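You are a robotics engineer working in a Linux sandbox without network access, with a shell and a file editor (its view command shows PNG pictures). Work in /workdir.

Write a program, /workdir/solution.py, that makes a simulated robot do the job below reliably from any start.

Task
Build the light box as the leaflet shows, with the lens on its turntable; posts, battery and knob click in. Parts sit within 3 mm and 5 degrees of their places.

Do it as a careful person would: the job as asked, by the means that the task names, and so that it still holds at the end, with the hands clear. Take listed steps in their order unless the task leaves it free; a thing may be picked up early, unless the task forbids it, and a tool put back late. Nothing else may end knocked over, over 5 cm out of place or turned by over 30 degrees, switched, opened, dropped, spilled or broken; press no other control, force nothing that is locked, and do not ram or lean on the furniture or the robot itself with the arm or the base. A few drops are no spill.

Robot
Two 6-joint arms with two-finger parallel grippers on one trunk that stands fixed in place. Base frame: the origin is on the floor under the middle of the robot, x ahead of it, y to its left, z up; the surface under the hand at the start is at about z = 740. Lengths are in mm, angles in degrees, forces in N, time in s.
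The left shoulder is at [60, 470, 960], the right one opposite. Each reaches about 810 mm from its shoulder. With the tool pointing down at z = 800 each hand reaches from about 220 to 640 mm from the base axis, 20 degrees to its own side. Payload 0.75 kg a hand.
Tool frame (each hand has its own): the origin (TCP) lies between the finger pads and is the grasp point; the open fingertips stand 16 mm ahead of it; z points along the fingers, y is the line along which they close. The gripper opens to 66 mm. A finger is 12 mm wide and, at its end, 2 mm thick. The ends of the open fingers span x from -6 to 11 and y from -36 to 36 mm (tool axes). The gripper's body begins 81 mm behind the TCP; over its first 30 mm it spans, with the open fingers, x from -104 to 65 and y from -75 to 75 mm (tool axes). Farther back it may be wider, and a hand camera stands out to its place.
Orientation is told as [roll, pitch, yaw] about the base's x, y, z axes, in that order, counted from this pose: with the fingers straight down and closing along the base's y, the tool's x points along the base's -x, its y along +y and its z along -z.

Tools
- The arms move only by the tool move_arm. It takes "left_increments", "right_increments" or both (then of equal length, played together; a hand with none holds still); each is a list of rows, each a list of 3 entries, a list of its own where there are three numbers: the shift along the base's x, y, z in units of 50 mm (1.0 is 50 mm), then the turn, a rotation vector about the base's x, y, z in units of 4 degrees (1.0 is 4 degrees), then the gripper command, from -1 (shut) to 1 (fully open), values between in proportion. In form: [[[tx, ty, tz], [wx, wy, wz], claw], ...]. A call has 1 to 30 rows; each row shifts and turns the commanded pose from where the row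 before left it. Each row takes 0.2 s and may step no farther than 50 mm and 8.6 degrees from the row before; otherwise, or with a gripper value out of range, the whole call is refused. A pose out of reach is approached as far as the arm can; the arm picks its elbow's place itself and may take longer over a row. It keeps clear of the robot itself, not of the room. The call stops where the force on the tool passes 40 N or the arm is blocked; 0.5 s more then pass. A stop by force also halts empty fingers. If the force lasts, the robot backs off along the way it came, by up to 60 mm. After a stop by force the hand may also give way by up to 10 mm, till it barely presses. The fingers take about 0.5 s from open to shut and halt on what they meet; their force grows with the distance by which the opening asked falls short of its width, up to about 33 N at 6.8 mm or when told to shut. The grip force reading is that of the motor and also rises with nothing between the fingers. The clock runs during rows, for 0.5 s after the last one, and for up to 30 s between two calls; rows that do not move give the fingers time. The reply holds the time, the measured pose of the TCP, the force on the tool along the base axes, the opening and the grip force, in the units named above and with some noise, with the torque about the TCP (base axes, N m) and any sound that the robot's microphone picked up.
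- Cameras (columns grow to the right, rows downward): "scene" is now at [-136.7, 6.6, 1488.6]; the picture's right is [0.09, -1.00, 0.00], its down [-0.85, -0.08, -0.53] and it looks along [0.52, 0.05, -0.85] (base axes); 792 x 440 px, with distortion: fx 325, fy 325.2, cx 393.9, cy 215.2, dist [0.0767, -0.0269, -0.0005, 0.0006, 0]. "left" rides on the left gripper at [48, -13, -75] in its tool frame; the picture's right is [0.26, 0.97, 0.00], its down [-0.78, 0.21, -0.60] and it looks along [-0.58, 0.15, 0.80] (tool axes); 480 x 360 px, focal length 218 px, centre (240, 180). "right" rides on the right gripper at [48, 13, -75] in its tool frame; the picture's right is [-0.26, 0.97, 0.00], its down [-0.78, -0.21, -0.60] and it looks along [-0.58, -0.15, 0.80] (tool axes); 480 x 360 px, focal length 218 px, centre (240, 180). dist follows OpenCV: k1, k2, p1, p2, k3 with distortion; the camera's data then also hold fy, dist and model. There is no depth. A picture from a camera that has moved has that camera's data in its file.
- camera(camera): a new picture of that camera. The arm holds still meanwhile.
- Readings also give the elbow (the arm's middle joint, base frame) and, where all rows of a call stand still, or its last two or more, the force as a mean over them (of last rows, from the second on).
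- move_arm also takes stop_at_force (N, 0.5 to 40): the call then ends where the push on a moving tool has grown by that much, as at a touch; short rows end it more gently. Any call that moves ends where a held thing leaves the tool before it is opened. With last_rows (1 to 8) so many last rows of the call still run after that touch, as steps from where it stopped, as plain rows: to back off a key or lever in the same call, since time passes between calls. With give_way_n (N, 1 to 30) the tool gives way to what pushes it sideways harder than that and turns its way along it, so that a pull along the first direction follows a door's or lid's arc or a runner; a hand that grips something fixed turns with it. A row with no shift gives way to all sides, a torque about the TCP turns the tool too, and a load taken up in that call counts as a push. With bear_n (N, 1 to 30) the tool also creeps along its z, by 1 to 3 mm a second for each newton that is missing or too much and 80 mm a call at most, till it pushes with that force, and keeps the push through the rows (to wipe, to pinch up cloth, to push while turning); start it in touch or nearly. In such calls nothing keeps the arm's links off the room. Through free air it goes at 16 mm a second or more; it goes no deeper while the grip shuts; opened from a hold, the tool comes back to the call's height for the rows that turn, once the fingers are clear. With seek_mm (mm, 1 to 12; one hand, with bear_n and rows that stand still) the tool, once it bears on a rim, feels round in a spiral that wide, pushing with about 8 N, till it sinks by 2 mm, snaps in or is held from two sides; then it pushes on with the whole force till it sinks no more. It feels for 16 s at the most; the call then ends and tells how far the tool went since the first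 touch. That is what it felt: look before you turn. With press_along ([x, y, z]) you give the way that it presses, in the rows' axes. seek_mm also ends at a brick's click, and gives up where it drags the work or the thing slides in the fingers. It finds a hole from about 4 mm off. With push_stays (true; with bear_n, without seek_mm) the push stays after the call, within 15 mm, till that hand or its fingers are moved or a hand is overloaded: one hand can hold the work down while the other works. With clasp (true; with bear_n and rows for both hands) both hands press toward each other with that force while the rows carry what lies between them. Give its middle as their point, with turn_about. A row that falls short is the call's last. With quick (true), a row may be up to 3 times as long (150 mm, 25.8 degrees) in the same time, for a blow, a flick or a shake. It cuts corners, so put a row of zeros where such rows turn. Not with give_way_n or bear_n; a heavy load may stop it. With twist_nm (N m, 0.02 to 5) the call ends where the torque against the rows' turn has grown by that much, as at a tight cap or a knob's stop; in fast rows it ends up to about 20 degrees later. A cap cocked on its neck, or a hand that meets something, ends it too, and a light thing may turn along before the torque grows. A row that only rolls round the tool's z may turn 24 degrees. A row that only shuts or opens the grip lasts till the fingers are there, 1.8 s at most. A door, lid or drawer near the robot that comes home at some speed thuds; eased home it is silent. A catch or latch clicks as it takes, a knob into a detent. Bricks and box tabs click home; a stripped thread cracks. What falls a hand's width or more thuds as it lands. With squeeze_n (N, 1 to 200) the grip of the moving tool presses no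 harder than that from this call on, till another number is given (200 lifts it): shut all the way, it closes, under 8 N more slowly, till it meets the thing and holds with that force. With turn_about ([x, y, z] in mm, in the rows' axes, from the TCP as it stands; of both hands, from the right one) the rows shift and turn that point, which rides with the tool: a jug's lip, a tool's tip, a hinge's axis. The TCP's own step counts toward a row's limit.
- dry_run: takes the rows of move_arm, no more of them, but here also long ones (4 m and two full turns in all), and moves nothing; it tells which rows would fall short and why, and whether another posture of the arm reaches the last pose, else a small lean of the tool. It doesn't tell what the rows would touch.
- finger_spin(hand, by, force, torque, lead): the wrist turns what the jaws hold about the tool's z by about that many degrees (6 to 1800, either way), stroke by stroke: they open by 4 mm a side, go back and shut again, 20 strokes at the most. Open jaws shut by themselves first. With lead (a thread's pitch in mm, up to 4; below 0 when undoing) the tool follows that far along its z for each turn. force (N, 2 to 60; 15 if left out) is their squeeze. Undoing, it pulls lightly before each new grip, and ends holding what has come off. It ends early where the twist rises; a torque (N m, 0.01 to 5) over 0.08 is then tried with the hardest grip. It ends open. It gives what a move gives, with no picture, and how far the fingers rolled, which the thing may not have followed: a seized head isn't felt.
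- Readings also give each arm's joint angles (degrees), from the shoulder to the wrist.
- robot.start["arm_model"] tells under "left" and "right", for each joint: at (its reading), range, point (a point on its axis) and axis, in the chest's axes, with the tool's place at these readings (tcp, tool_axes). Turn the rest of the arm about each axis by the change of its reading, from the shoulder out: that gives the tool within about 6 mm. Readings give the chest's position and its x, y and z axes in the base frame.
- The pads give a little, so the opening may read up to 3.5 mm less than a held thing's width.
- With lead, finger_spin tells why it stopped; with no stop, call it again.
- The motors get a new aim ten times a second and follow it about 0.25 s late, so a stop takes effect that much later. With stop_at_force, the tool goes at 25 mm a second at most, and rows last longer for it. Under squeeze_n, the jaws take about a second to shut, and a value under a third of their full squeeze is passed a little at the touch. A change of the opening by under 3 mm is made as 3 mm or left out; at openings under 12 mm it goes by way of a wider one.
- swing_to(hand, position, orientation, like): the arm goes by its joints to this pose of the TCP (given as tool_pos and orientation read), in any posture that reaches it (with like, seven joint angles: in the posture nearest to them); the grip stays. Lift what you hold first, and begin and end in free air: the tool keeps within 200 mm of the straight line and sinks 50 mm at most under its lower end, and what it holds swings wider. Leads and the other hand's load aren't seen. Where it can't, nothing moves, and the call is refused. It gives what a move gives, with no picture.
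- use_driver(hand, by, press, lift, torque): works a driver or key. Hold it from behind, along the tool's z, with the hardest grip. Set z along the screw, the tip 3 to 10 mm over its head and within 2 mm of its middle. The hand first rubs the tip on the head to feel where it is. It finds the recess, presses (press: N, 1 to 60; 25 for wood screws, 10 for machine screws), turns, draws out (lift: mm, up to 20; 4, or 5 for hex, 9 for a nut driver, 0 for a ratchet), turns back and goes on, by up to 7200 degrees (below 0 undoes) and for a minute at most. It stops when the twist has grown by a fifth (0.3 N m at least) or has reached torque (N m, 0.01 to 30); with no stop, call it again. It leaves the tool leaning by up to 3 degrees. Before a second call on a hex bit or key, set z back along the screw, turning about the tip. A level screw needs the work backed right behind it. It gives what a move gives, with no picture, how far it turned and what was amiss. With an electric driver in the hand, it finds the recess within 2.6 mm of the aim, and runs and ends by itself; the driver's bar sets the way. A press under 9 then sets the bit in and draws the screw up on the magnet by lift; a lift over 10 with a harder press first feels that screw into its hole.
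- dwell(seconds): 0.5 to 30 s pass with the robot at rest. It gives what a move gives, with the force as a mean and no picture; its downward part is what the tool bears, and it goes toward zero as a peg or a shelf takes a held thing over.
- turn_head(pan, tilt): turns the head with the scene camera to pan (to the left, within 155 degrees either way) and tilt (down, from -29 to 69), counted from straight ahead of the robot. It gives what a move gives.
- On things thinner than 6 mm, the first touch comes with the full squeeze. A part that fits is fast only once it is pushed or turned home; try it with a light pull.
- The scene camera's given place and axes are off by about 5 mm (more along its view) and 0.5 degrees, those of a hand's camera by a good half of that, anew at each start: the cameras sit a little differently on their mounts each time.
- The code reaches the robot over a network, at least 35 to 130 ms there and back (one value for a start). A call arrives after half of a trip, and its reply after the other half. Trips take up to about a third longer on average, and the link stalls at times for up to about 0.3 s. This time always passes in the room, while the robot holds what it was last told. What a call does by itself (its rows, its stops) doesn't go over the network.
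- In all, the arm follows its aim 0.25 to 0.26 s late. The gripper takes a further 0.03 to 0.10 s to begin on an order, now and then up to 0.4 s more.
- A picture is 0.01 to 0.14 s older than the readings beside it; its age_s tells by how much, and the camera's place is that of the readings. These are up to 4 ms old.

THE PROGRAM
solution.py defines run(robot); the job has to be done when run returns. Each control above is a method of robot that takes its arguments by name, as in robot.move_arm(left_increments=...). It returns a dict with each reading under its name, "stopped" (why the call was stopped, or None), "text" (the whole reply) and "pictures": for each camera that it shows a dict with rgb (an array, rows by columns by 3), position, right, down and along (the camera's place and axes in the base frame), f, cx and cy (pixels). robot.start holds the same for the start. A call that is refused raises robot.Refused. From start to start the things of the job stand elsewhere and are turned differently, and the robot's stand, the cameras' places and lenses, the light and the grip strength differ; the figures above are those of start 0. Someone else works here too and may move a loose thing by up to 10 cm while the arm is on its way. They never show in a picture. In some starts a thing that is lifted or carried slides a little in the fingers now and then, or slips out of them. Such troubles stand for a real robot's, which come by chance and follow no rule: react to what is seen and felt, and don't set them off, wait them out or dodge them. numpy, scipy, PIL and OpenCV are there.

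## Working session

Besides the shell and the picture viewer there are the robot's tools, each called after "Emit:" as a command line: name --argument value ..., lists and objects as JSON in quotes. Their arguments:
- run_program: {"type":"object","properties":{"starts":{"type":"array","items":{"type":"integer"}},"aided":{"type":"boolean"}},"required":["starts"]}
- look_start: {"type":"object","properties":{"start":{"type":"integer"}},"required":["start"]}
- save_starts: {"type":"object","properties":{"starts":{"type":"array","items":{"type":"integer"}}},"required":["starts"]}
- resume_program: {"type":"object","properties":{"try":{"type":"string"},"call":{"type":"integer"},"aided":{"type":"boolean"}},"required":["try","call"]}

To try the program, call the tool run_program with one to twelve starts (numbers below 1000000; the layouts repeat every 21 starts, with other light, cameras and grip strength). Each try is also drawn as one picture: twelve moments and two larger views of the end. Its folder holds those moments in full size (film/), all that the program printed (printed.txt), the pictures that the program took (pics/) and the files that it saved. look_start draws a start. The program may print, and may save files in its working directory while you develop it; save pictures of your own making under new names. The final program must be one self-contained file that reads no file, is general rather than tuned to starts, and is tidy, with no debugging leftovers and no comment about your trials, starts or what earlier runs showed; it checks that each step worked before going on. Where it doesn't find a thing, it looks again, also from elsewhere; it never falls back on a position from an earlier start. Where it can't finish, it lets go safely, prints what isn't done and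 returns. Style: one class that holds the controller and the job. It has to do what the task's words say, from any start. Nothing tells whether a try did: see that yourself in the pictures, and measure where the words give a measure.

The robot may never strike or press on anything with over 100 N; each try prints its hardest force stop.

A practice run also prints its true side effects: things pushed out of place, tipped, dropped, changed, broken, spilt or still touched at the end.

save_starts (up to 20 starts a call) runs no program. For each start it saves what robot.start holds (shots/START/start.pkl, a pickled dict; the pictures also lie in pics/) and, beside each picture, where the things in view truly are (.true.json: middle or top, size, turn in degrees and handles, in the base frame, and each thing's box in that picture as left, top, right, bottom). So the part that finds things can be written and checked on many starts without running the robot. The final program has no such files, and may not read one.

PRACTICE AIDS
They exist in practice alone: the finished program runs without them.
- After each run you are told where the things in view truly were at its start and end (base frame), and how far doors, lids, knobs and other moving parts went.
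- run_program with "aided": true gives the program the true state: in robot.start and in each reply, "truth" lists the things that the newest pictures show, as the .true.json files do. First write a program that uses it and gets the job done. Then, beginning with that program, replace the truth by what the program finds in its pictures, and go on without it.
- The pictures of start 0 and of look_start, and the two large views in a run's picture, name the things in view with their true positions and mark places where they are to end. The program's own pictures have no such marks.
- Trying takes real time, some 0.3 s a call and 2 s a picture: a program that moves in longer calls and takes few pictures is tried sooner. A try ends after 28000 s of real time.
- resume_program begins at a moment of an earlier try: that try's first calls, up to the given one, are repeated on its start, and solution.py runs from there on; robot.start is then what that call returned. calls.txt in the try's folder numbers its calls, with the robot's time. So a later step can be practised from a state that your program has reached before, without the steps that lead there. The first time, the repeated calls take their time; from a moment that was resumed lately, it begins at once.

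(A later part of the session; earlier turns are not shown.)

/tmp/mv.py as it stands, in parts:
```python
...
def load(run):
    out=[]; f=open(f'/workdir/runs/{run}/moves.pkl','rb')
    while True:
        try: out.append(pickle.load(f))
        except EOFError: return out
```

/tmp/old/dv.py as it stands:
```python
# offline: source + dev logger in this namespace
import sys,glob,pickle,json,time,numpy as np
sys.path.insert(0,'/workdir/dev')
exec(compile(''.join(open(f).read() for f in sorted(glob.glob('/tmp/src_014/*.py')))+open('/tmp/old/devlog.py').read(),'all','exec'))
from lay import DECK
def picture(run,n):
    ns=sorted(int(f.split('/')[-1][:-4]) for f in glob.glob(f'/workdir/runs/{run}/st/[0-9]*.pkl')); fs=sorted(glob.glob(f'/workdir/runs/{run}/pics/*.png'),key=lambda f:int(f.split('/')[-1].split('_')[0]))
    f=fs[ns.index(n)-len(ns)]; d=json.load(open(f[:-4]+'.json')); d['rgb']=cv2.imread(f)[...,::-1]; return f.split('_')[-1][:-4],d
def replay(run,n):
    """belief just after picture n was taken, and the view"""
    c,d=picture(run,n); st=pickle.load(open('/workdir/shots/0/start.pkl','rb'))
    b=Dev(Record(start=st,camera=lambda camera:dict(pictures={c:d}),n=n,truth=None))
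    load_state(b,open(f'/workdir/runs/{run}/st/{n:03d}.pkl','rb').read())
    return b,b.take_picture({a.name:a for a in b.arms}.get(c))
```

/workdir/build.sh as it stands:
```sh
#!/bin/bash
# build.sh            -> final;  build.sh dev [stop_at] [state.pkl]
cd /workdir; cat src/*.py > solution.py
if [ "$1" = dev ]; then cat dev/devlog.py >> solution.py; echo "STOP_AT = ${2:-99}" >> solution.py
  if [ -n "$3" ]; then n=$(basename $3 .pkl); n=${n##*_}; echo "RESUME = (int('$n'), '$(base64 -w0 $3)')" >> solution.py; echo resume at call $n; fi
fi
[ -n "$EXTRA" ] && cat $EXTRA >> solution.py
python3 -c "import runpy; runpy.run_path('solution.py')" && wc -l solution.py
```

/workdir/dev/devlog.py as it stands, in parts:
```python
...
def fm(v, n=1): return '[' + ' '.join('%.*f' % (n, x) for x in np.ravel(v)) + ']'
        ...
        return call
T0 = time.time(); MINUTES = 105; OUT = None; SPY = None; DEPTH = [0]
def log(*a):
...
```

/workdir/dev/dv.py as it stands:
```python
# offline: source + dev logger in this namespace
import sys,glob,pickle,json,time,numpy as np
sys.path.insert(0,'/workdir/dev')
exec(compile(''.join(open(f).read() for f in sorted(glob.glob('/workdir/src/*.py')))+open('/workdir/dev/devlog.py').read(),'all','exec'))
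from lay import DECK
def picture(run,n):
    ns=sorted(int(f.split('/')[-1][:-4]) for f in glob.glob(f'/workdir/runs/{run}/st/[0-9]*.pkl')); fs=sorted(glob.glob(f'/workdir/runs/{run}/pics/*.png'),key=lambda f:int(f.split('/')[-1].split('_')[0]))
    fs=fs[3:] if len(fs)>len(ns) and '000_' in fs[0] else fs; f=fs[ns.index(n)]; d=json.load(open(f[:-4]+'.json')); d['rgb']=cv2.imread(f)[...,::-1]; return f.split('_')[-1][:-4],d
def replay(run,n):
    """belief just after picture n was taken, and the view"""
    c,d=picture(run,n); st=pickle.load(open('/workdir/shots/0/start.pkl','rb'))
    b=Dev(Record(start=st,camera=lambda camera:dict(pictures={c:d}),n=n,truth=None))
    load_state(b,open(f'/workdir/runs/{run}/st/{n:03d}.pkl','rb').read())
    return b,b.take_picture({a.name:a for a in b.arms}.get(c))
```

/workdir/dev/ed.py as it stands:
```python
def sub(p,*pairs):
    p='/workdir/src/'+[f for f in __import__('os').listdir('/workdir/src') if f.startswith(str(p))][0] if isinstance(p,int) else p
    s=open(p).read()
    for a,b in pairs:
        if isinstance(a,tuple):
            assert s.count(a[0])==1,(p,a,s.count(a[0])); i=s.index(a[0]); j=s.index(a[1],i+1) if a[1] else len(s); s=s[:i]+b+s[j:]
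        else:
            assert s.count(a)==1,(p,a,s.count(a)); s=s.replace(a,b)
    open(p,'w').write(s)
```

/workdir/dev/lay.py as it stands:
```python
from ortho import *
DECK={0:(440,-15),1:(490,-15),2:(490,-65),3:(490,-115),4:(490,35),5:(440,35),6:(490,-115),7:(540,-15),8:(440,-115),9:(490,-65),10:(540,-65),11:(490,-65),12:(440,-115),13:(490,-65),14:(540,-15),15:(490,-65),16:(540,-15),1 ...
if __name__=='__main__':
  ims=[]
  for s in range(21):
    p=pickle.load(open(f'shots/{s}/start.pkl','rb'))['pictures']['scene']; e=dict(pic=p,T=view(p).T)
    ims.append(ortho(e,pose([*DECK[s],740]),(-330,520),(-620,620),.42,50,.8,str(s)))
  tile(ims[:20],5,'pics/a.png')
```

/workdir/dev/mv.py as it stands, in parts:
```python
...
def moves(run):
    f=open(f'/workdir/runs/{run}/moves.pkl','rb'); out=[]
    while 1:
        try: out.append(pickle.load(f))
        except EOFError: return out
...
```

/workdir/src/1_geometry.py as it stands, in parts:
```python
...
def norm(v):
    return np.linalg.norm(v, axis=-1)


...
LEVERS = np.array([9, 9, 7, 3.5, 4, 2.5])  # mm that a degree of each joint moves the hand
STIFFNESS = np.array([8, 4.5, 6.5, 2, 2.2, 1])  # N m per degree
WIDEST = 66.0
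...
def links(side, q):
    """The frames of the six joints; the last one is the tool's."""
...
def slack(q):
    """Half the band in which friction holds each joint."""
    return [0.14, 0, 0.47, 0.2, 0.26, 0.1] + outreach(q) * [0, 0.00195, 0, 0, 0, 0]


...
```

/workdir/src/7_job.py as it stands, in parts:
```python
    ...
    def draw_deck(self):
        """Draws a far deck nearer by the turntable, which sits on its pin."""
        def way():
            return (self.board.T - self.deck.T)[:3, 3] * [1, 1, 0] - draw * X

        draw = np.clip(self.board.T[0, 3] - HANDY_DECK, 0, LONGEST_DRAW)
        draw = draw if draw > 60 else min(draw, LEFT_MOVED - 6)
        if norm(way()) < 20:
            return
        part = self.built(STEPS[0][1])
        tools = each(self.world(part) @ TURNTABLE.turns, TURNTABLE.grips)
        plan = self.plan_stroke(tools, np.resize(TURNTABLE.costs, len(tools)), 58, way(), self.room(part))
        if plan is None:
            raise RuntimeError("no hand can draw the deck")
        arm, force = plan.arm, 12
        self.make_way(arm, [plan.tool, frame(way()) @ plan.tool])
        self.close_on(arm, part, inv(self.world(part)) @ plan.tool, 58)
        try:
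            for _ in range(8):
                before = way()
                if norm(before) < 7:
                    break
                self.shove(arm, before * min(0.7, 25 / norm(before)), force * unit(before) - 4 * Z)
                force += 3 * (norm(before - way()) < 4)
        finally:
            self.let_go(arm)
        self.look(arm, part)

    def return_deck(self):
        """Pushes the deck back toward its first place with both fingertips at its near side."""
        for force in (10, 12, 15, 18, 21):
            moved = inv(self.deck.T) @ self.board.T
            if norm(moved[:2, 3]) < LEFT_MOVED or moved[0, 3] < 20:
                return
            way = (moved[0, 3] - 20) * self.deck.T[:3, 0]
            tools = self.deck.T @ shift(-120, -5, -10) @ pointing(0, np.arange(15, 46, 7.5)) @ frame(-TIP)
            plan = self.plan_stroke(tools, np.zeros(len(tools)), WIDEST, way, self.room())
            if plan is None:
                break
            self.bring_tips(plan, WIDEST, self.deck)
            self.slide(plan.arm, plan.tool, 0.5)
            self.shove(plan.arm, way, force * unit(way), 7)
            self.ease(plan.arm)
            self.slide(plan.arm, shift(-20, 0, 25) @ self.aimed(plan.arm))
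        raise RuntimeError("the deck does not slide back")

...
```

```bash
cd /workdir; for s in 65 69 70 72 73 77 79 82; do echo "== $s"; grep -h "shove\|draw_deck" runs/017_start$s/out.txt | cut -c1-150; done; sed -n '/^def slack/,/^def order_for/p;/^def sag/,/^$/p' src/1_geometry.py | head -60; sed -n '/^TURNTABLE/,/^BATTERY/p' src/2_kit.py
```

```text
== 65
  74   147  > draw_deck
  84   167   shove [-25.0 0.2 -0.0] gone [-17.8 -9.1 -0.1] F [14 8 0] deck [-17.7 -10.1 0.0 0.0 0.0 1.9]
  86   169   shove [-14.2 7.0 -0.0] gone [-2.7 -1.2 0.1] F [17 9 -3] deck [-20.5 -11.2 0.0 0.0 0.0 2.2]
  88   170   shove [-12.2 7.8 -0.0] gone [-1.6 -0.9 0.3] F [16 8 -3] deck [-22.0 -11.6 0.0 0.0 0.0 2.3]
  90   172   shove [-11.1 8.1 -0.0] gone [-0.5 -0.6 0.3] F [17 8 -3] deck [-22.4 -11.7 0.0 0.0 0.0 2.3]
  92   173   shove [-10.9 8.1 0.0] gone [-0.1 -0.2 0.3] F [17 6 -3] deck [-22.3 -11.6 0.0 0.0 0.0 2.3]
  94   174   shove [-11.0 8.1 0.0] gone [-0.5 -0.5 0.3] F [18 7 -3] deck [-22.7 -11.7 0.0 0.0 0.0 2.4]
  96   176   shove [-10.7 8.1 0.0] gone [-0.2 -0.3 0.3] F [17 7 -2] deck [-22.8 -11.4 0.0 0.0 0.0 2.4]
  98   177   shove [-10.6 7.9 -0.0] gone [-0.2 -0.4 0.1] F [18 6 -2] deck [-23.4 -11.1 0.0 -0.0 0.0 2.2]
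== 69
  50    95  > draw_deck
  59   113   shove [-25.0 0.0 0.0] gone [-16.3 -7.0 0.0] F [17 8 -3] deck [-14.7 -6.0 0.0 -0.0 -0.0 0.6]
  61   114   shove [-16.3 4.3 -0.0] gone [-9.8 -3.2 -0.2] F [16 6 -2] deck [-24.9 -9.4 0.0 -0.0 0.0 1.3]
  63   116   shove [-9.2 6.7 -0.0] gone [-0.2 -0.2 0.2] F [14 6 -4] deck [-24.7 -9.3 0.0 -0.0 0.0 1.3]
  65   117   shove [-9.3 6.6 -0.0] gone [-0.2 -0.3 0.2] F [17 6 -3] deck [-24.9 -9.2 0.0 -0.0 0.0 1.3]
  67   119   shove [-9.2 6.5 -0.0] gone [-0.2 -0.4 0.3] F [16 5 -3] deck [-24.9 -9.4 0.0 -0.0 0.0 1.4]
  69   120   shove [-9.2 6.6 -0.0] gone [-0.1 -0.2 0.2] F [18 6 -3] deck [-25.0 -9.3 0.1 -0.0 0.0 1.4]
  71   122   shove [-9.2 6.6 -0.0] gone [-1.8 -0.3 0.2] F [18 4 -2] deck [-26.9 -9.4 0.1 -0.0 0.0 1.5]
  73   123   shove [-7.8 6.6 -0.0] gone [-0.0 -0.3 0.3] F [17 3 -2] deck [-27.1 -9.3 0.0 -0.0 0.0 1.5]
== 70
  55   119  > draw_deck
  65   140   shove [-25.0 -0.1 0.0] gone [-16.9 -9.8 -1.6] F [15 12 -1] deck [-15.0 -9.3 0.0 -0.0 -0.0 1.5]
  67   142   shove [-24.7 4.1 -0.0] gone [-12.3 -7.0 0.1] F [16 8 -2] deck [-27.0 -16.2 0.0 -0.0 0.0 4.3]
  69   143   shove [-23.4 8.7 -0.0] gone [-9.3 -3.7 0.2] F [14 7 -1] deck [-36.1 -19.6 0.0 -0.0 0.0 5.6]
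  71   145   shove [-21.7 12.4 0.0] gone [-5.9 -1.2 0.2] F [14 5 -4] deck [-41.1 -21.1 0.0 -0.0 0.0 6.4]
  73   147   shove [-20.1 14.5 0.0] gone [-0.9 0.2 -0.1] F [16 6 -3] deck [-42.0 -21.0 0.0 -0.0 0.0 6.4]
  75   148   shove [-19.5 14.4 0.0] gone [-0.7 -0.3 0.1] F [16 6 -3] deck [-42.4 -21.3 -0.0 -0.0 0.0 6.5]
  77   150   shove [-19.2 14.7 0.0] gone [-1.8 0.1 0.3] F [16 6 -3] deck [-43.7 -21.3 0.0 -0.0 0.0 6.6]
  79   152   shove [-18.2 14.6 0.0] gone [-1.0 0.0 -0.1] F [16 6 -3] deck [-45.0 -21.1 -0.0 -0.0 0.0 6.4]
 482   867   shove [27.0 2.7 0.1] gone [5.6 19.2 -3.6] F [-16 -7 1] deck [-42.7 -19.3 0.4 -0.0 -0.1 5.6]
 490   876   shove [24.3 2.2 0.1] gone [4.2 23.3 -1.7] F [-17 -7 2] deck [-40.1 -17.9 0.4 -0.0 -0.1 5.2]
== 72
  54   115  > draw_deck
  63   125   shove [-25.0 0.0 -0.0] gone [-17.2 -9.8 -0.0] F [14 8 -3] deck [-16.9 -8.8 0.0 0.0 -0.0 1.4]
  65   126   shove [-14.8 6.3 -0.0] gone [-5.0 -2.3 0.2] F [15 8 -2] deck [-21.7 -10.4 0.0 0.0 -0.0 2.2]
  67   128   shove [-11.5 7.4 -0.0] gone [-1.5 -0.6 -0.0] F [14 8 -4] deck [-23.2 -10.9 0.0 -0.0 0.0 2.4]
  69   129   shove [-10.5 7.8 -0.0] gone [-0.1 -0.5 -0.0] F [16 8 -3] deck [-23.4 -11.2 -0.0 -0.0 0.0 2.4]
  71   131   shove [-10.3 8.0 0.0] gone [-0.2 0.0 0.4] F [15 6 -2] deck [-23.2 -11.0 -0.0 -0.0 0.0 2.4]
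  73   132   shove [-10.4 7.9 0.0] gone [-0.3 -0.4 0.0] F [16 7 -2] deck [-23.9 -10.8 -0.1 -0.0 0.0 2.3]
  75   134   shove [-9.9 7.7 0.0] gone [0.1 -0.4 0.6] F [17 5 -0] deck [-23.1 -11.4 -0.0 0.0 0.0 2.5]
  77   135   shove [-10.5 8.2 0.0] gone [-0.1 -0.3 0.1] F [17 6 -2] deck [-23.5 -11.2 -0.0 0.0 0.0 2.5]
 114   191  > draw_deck
== 73
  54   129  > draw_deck
  62   138   shove [-25.0 0.0 -0.0] gone [-19.0 -8.6 0.1] F [15 9 -1] deck [-16.9 -8.8 0.0 -0.0 -0.0 1.4]
  64   140   shove [-24.7 4.0 -0.0] gone [-12.3 -7.4 0.2] F [18 8 -2] deck [-29.4 -15.5 0.0 -0.0 -0.0 4.6]
  66   142   shove [-23.4 8.8 -0.0] gone [-12.6 -3.1 0.0] F [14 5 0] deck [-41.8 -19.2 0.0 -0.0 -0.0 6.4]
  68   144   shove [-19.6 13.2 -0.0] gone [-6.6 0.4 0.1] F [13 5 -2] deck [-48.4 -19.0 0.0 -0.0 0.0 7.3]
  70   146   shove [-15.0 13.1 0.0] gone [-0.1 -0.4 0.3] F [13 2 -5] deck [-47.8 -19.5 0.1 -0.0 -0.0 7.4]
  72   148   shove [-15.4 13.4 -0.0] gone [-0.3 -0.2 0.1] F [17 6 -3] deck [-48.2 -19.5 0.1 0.0 -0.0 7.4]
  74   150   shove [-15.2 13.4 -0.0] gone [0.0 -0.2 -0.0] F [16 5 -2] deck [-48.7 -19.3 0.1 0.0 -0.0 7.2]
  76   151   shove [-14.8 13.2 -0.0] gone [-0.3 -0.2 0.4] F [12 2 -2] deck [-48.5 -19.1 0.1 -0.0 0.0 7.2]
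 510  1001   shove [30.9 3.7 -0.0] gone [15.8 22.5 0.6] F [-16 -6 2] deck [-37.1 -12.7 0.3 -0.0 0.0 5.6]
== 77
== 79
  59   133  > draw_deck
  69   145   shove [-25.0 -0.1 -0.0] gone [-15.2 -10.0 0.2] F [16 11 -1] deck [-15.4 -9.2 0.0 -0.0 -0.0 1.4]
  71   146   shove [-24.7 4.2 -0.0] gone [-11.9 -10.7 -0.0] F [16 9 -0] deck [-27.8 -19.7 0.0 -0.0 -0.0 6.6]
  73   148   shove [-22.6 10.6 0.0] gone [-8.9 -4.5 -0.1] F [15 8 -1] deck [-36.4 -24.2 0.0 -0.0 0.0 8.3]
  75   150   shove [-20.3 14.6 0.0] gone [-4.6 -0.5 0.3] F [15 6 -3] deck [-40.3 -24.8 0.1 -0.0 0.0 8.6]
  77   152   shove [-19.2 16.0 -0.0] gone [-1.0 -0.4 0.0] F [17 8 -4] deck [-41.5 -25.1 0.1 -0.0 0.0 8.7]
  79   153   shove [-18.8 16.5 -0.0] gone [-0.2 -0.3 0.2] F [13 4 -4] deck [-41.8 -25.2 0.1 -0.0 0.0 8.7]
  81   155   shove [-18.7 16.6 -0.0] gone [-5.1 2.3 0.2] F [16 5 -2] deck [-47.1 -22.6 0.1 -0.0 0.0 9.7]
  83   156   shove [-16.1 15.9 -0.0] gone [-0.0 0.0 -0.0] F [0 -10 6] deck [-47.4 -22.7 0.1 -0.0 0.0 9.7]
== 82
  56   121  > draw_deck
  67   143   shove [-25.0 -0.1 -0.0] gone [-15.9 -13.3 0.3] F [16 8 0] deck [-15.6 -12.1 0.0 -0.0 -0.0 5.3]
  69   145   shove [-24.4 5.4 -0.0] gone [-15.2 -5.5 0.2] F [15 7 -2] deck [-30.4 -17.3 0.0 -0.0 -0.0 6.2]
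  71   147   shove [-22.9 9.9 -0.0] gone [-10.2 -3.3 0.1] F [16 6 -2] deck [-40.6 -20.4 0.0 -0.0 0.0 7.2]
  73   148   shove [-20.5 14.1 -0.0] gone [-8.2 0.6 0.2] F [14 6 -2] deck [-48.5 -20.4 0.0 -0.0 0.0 8.1]
  75   150   shove [-15.0 14.1 -0.0] gone [0.2 -0.1 0.2] F [16 6 -2] deck [-47.9 -20.6 0.1 0.0 -0.0 8.2]
  77   152   shove [-15.4 14.2 -0.0] gone [-0.3 0.2 -0.1] F [15 4 -2] deck [-48.7 -20.2 0.1 0.0 -0.0 8.1]
  79   154   shove [-14.9 13.9 -0.0] gone [-0.1 -0.3 0.3] F [16 4 -1] deck [-48.5 -20.5 0.1 0.0 -0.0 8.2]
  81   156   shove [-14.9 14.1 -0.0] gone [-0.1 -0.1 0.0] F [16 4 -1] deck [-49.0 -20.2 0.1 0.0 -0.0 8.1]
def slack(q):
    """Half the band in which friction holds each joint."""
    return [0.14, 0, 0.47, 0.2, 0.26, 0.1] + outreach(q) * [0, 0.00195, 0, 0, 0, 0]


def sag(q):
def sag(q):
    """How far the middle of that band lies from the joint's order."""
    """How far the middle of that band lies from the joint's order."""
    return outreach(q) * [0, 0.0022, 0.0014, 0, 0, 0]
    return outreach(q) * [0, 0.0022, 0.0014, 0, 0, 0]



def order_for(side, T):
TURNTABLE = kind("turntable", [drum(29, 13.5, 24), drum(17.5, 0, 14)],
                 [circle(29, 24), circle(29, 13.5, -Z), barrel(29, 13.5, 24), circle(17.5, 0.3, -Z), barrel(17.5, 0, 13)],
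                 [pinches([(0, 0, 19)], Y, 58, lambda at, way: (slant(way) / 40)**2)], 24, (-1, -1, -1),
                 colour="dark", entry=11.0, set_down=True)
LENS = kind("lens", [drum(23.7, 0, 45.3)],
            [circle(23.4, 45.3, mark=CURVED), circle(23.4, 44.3, mark=DARKER), circle(24.1, 38.3, mark=BRIGHTER),
             barrel(23.5, 38.5, 43.5), barrel(24.25, 22, 34), barrel(23.6, 8, 19)],
            [pinches([(0, 0, 28), (0, 0, 36)], Y, 49, lambda at, way: (slant(way) / 40)**2)], 24, (-1, -1, -1),
            colour="red ring", under=TURNTABLE, entry=0.0, set_down=True)
KNOB = kind("knob", [drum(11, 0, 18)], [circle(11, 18), circle(11, 0, -Z), barrel(11, 0, 18)],
            [pinches([(0, 0, 12)], Y, 22, lambda at, way: (slant(way) / 40)**2)], 24, (1, -0.3, -0.7),
            colour="orange", entry=10.0, clicks=True, set_down=True)
BATTERY = kind("battery", [block(-28, 28, -13, 13, 0, 64)], battery_edges(),
```

```bash
cd /workdir/dev; cat > /tmp/sh.py <<'E'
import sys; sys.path.append('/workdir/dev')
from dv import *
f=open('/workdir/runs/017_start%s/moves.pkl'%sys.argv[1],'rb')
while True:
    try: n,t,side,before,orders,read,F,load,a,b=pickle.load(f)
    except EOFError: break
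    if b=='shove':
        o=orders[-1]; P=lambda q: links(side,q)[-1][:3,3]
        print(n,'read',fm(read),'order-read',fm(o-read,2),'slack',fm(slack(read),2),'tcp diff',fm(P(o)-P(read)),'F',fm(F,0))
E
python3 /tmp/sh.py 69; python3 /tmp/sh.py 73; grep -n "" ../runs/017_start69/calls.txt | sed -n 58,66p | cut -c1-300
```

```text
58 read [39.1 49.7 62.4 1.7 69.3 -4.0] order-read [1.94 -0.76 1.63 0.53 0.48 0.25] slack [0.14 1.06 0.47 0.20 0.26 0.10] tcp diff [-19.4 9.7 -0.4] F [17 8 -3]
60 read [39.5 47.4 66.7 1.8 67.0 -2.5] order-read [1.91 -0.17 0.73 1.09 0.62 0.13] slack [0.14 1.04 0.47 0.20 0.26 0.10] tcp diff [-18.3 12.2 -1.7] F [16 6 -2]
62 read [39.4 47.1 67.4 2.0 66.2 -1.3] order-read [2.16 -0.64 1.12 1.17 0.25 0.06] slack [0.14 1.04 0.47 0.20 0.26 0.10] tcp diff [-19.7 14.3 0.8] F [14 6 -4]
64 read [39.2 46.6 68.3 2.6 65.3 -0.5] order-read [2.55 -0.53 1.06 0.89 0.46 0.60] slack [0.14 1.04 0.47 0.20 0.26 0.10] tcp diff [-22.0 15.8 0.1] F [17 6 -3]
66 read [39.0 46.1 69.2 3.1 64.3 0.8] order-read [2.63 -0.45 1.05 1.38 0.58 0.01] slack [0.14 1.03 0.47 0.20 0.26 0.10] tcp diff [-24.0 17.2 -0.5] F [16 5 -3]
68 read [38.8 45.8 69.8 3.9 63.6 1.8] order-read [2.96 -0.55 1.27 1.31 0.39 0.30] slack [0.14 1.03 0.47 0.20 0.26 0.10] tcp diff [-26.2 19.0 -0.7] F [18 6 -3]
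70 read [38.5 45.1 71.0 4.8 62.7 3.1] order-read [3.13 -0.25 0.79 1.33 0.69 0.11] slack [0.14 1.02 0.47 0.20 0.26 0.10] tcp diff [-26.5 20.6 -1.1] F [18 4 -2]
72 read [38.2 44.9 71.6 5.8 62.1 4.3] order-read [3.34 -0.43 0.97 1.61 0.41 0.10] slack [0.14 1.02 0.47 0.20 0.26 0.10] tcp diff [-28.1 23.0 -0.1] F [17 3 -2]
61 read [40.6 53.3 56.1 0.7 55.3 -2.9] order-read [1.83 -0.41 1.37 0.59 0.59 0.05] slack [0.14 1.09 0.47 0.20 0.26 0.10] tcp diff [-20.0 10.5 -4.1] F [15 9 -1]
63 read [41.0 49.8 63.3 0.2 51.5 -0.8] order-read [2.48 -0.42 1.35 0.48 0.67 0.32] slack [0.14 1.06 0.47 0.20 0.26 0.10] tcp diff [-24.5 14.3 -3.9] F [18 8 -2]
65 read [41.7 47.2 68.2 -0.4 49.0 2.0] order-read [2.54 -0.25 0.89 0.57 0.41 0.02] slack [0.14 1.04 0.47 0.20 0.26 0.10] tcp diff [-22.7 16.1 -2.8] F [14 5 0]
67 read [42.4 46.2 70.3 -1.2 47.8 4.9] order-read [2.82 -0.51 0.96 0.70 0.19 0.20] slack [0.14 1.03 0.47 0.20 0.26 0.10] tcp diff [-24.3 18.7 -0.4] F [13 5 -2]
69 read [42.6 45.9 70.8 -1.9 47.1 7.5] order-read [2.95 -0.63 0.97 0.78 0.21 0.08] slack [0.14 1.02 0.47 0.20 0.26 0.10] tcp diff [-25.2 19.8 0.6] F [13 2 -5]
71 read [42.7 45.6 71.6 -2.4 46.2 10.0] order-read [3.32 -0.54 0.83 0.68 0.44 0.28] slack [0.14 1.02 0.47 0.20 0.26 0.10] tcp diff [-27.7 22.0 0.3] F [17 6 -3]
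73 read [42.8 45.2 72.3 -3.0 45.4 12.9] order-read [3.49 -0.49 0.76 1.03 0.46 -0.04] slack [0.14 1.02 0.47 0.20 0.26 0.10] tcp diff [-29.4 23.9 0.1] F [16 5 -2]
75 read [42.8 45.0 72.8 -3.2 44.8 15.3] order-read [3.80 -0.55 0.90 0.76 0.27 0.42] slack [0.14 1.01 0.47 0.20 0.26 0.10] tcp diff [-31.2 25.6 0.1] F [12 2 -2]
509 read [56.5 36.9 96.0 -28.5 33.8 71.4] order-read [-3.50 0.69 -1.14 -1.29 0.02 -2.53] slack [0.14 0.87 0.47 0.20 0.26 0.10] tcp diff [28.7 -16.7 0.3] F [-16 -6 2]
58:58 112.8 s move_arm
59:59 112.9 s camera
60:60 114.3 s move_arm
61:61 114.3 s camera
62:62 115.8 s move_arm
63:63 115.9 s camera
64:64 117.3 s move_arm
65:65 117.3 s camera
66:66 118.8 s move_arm
```

```bash
cd /workdir/dev; python3 - <<'E'
from ed import sub
sub(1,("STIFFNESS = np.array([8, 4.5","STIFFNESS = np.array([1.35, 4.5"))
sub(7,("arm, force = plan.arm, 12","arm, force = plan.arm, 10"),
 ("force += 3 * (norm(before - way()) < 4)","force += 1.5 * (norm(before - way()) < 4)"),
 ("for force in (10, 12, 15, 18, 21):","for force in (9, 11, 13, 15):"))
sub('/workdir/dev/devlog.py',("MINUTES = 105","MINUTES = 115"))
E
cd ..; ./build.sh dev; cp -r src /tmp/src_023
```

```text
2317 solution.py
```

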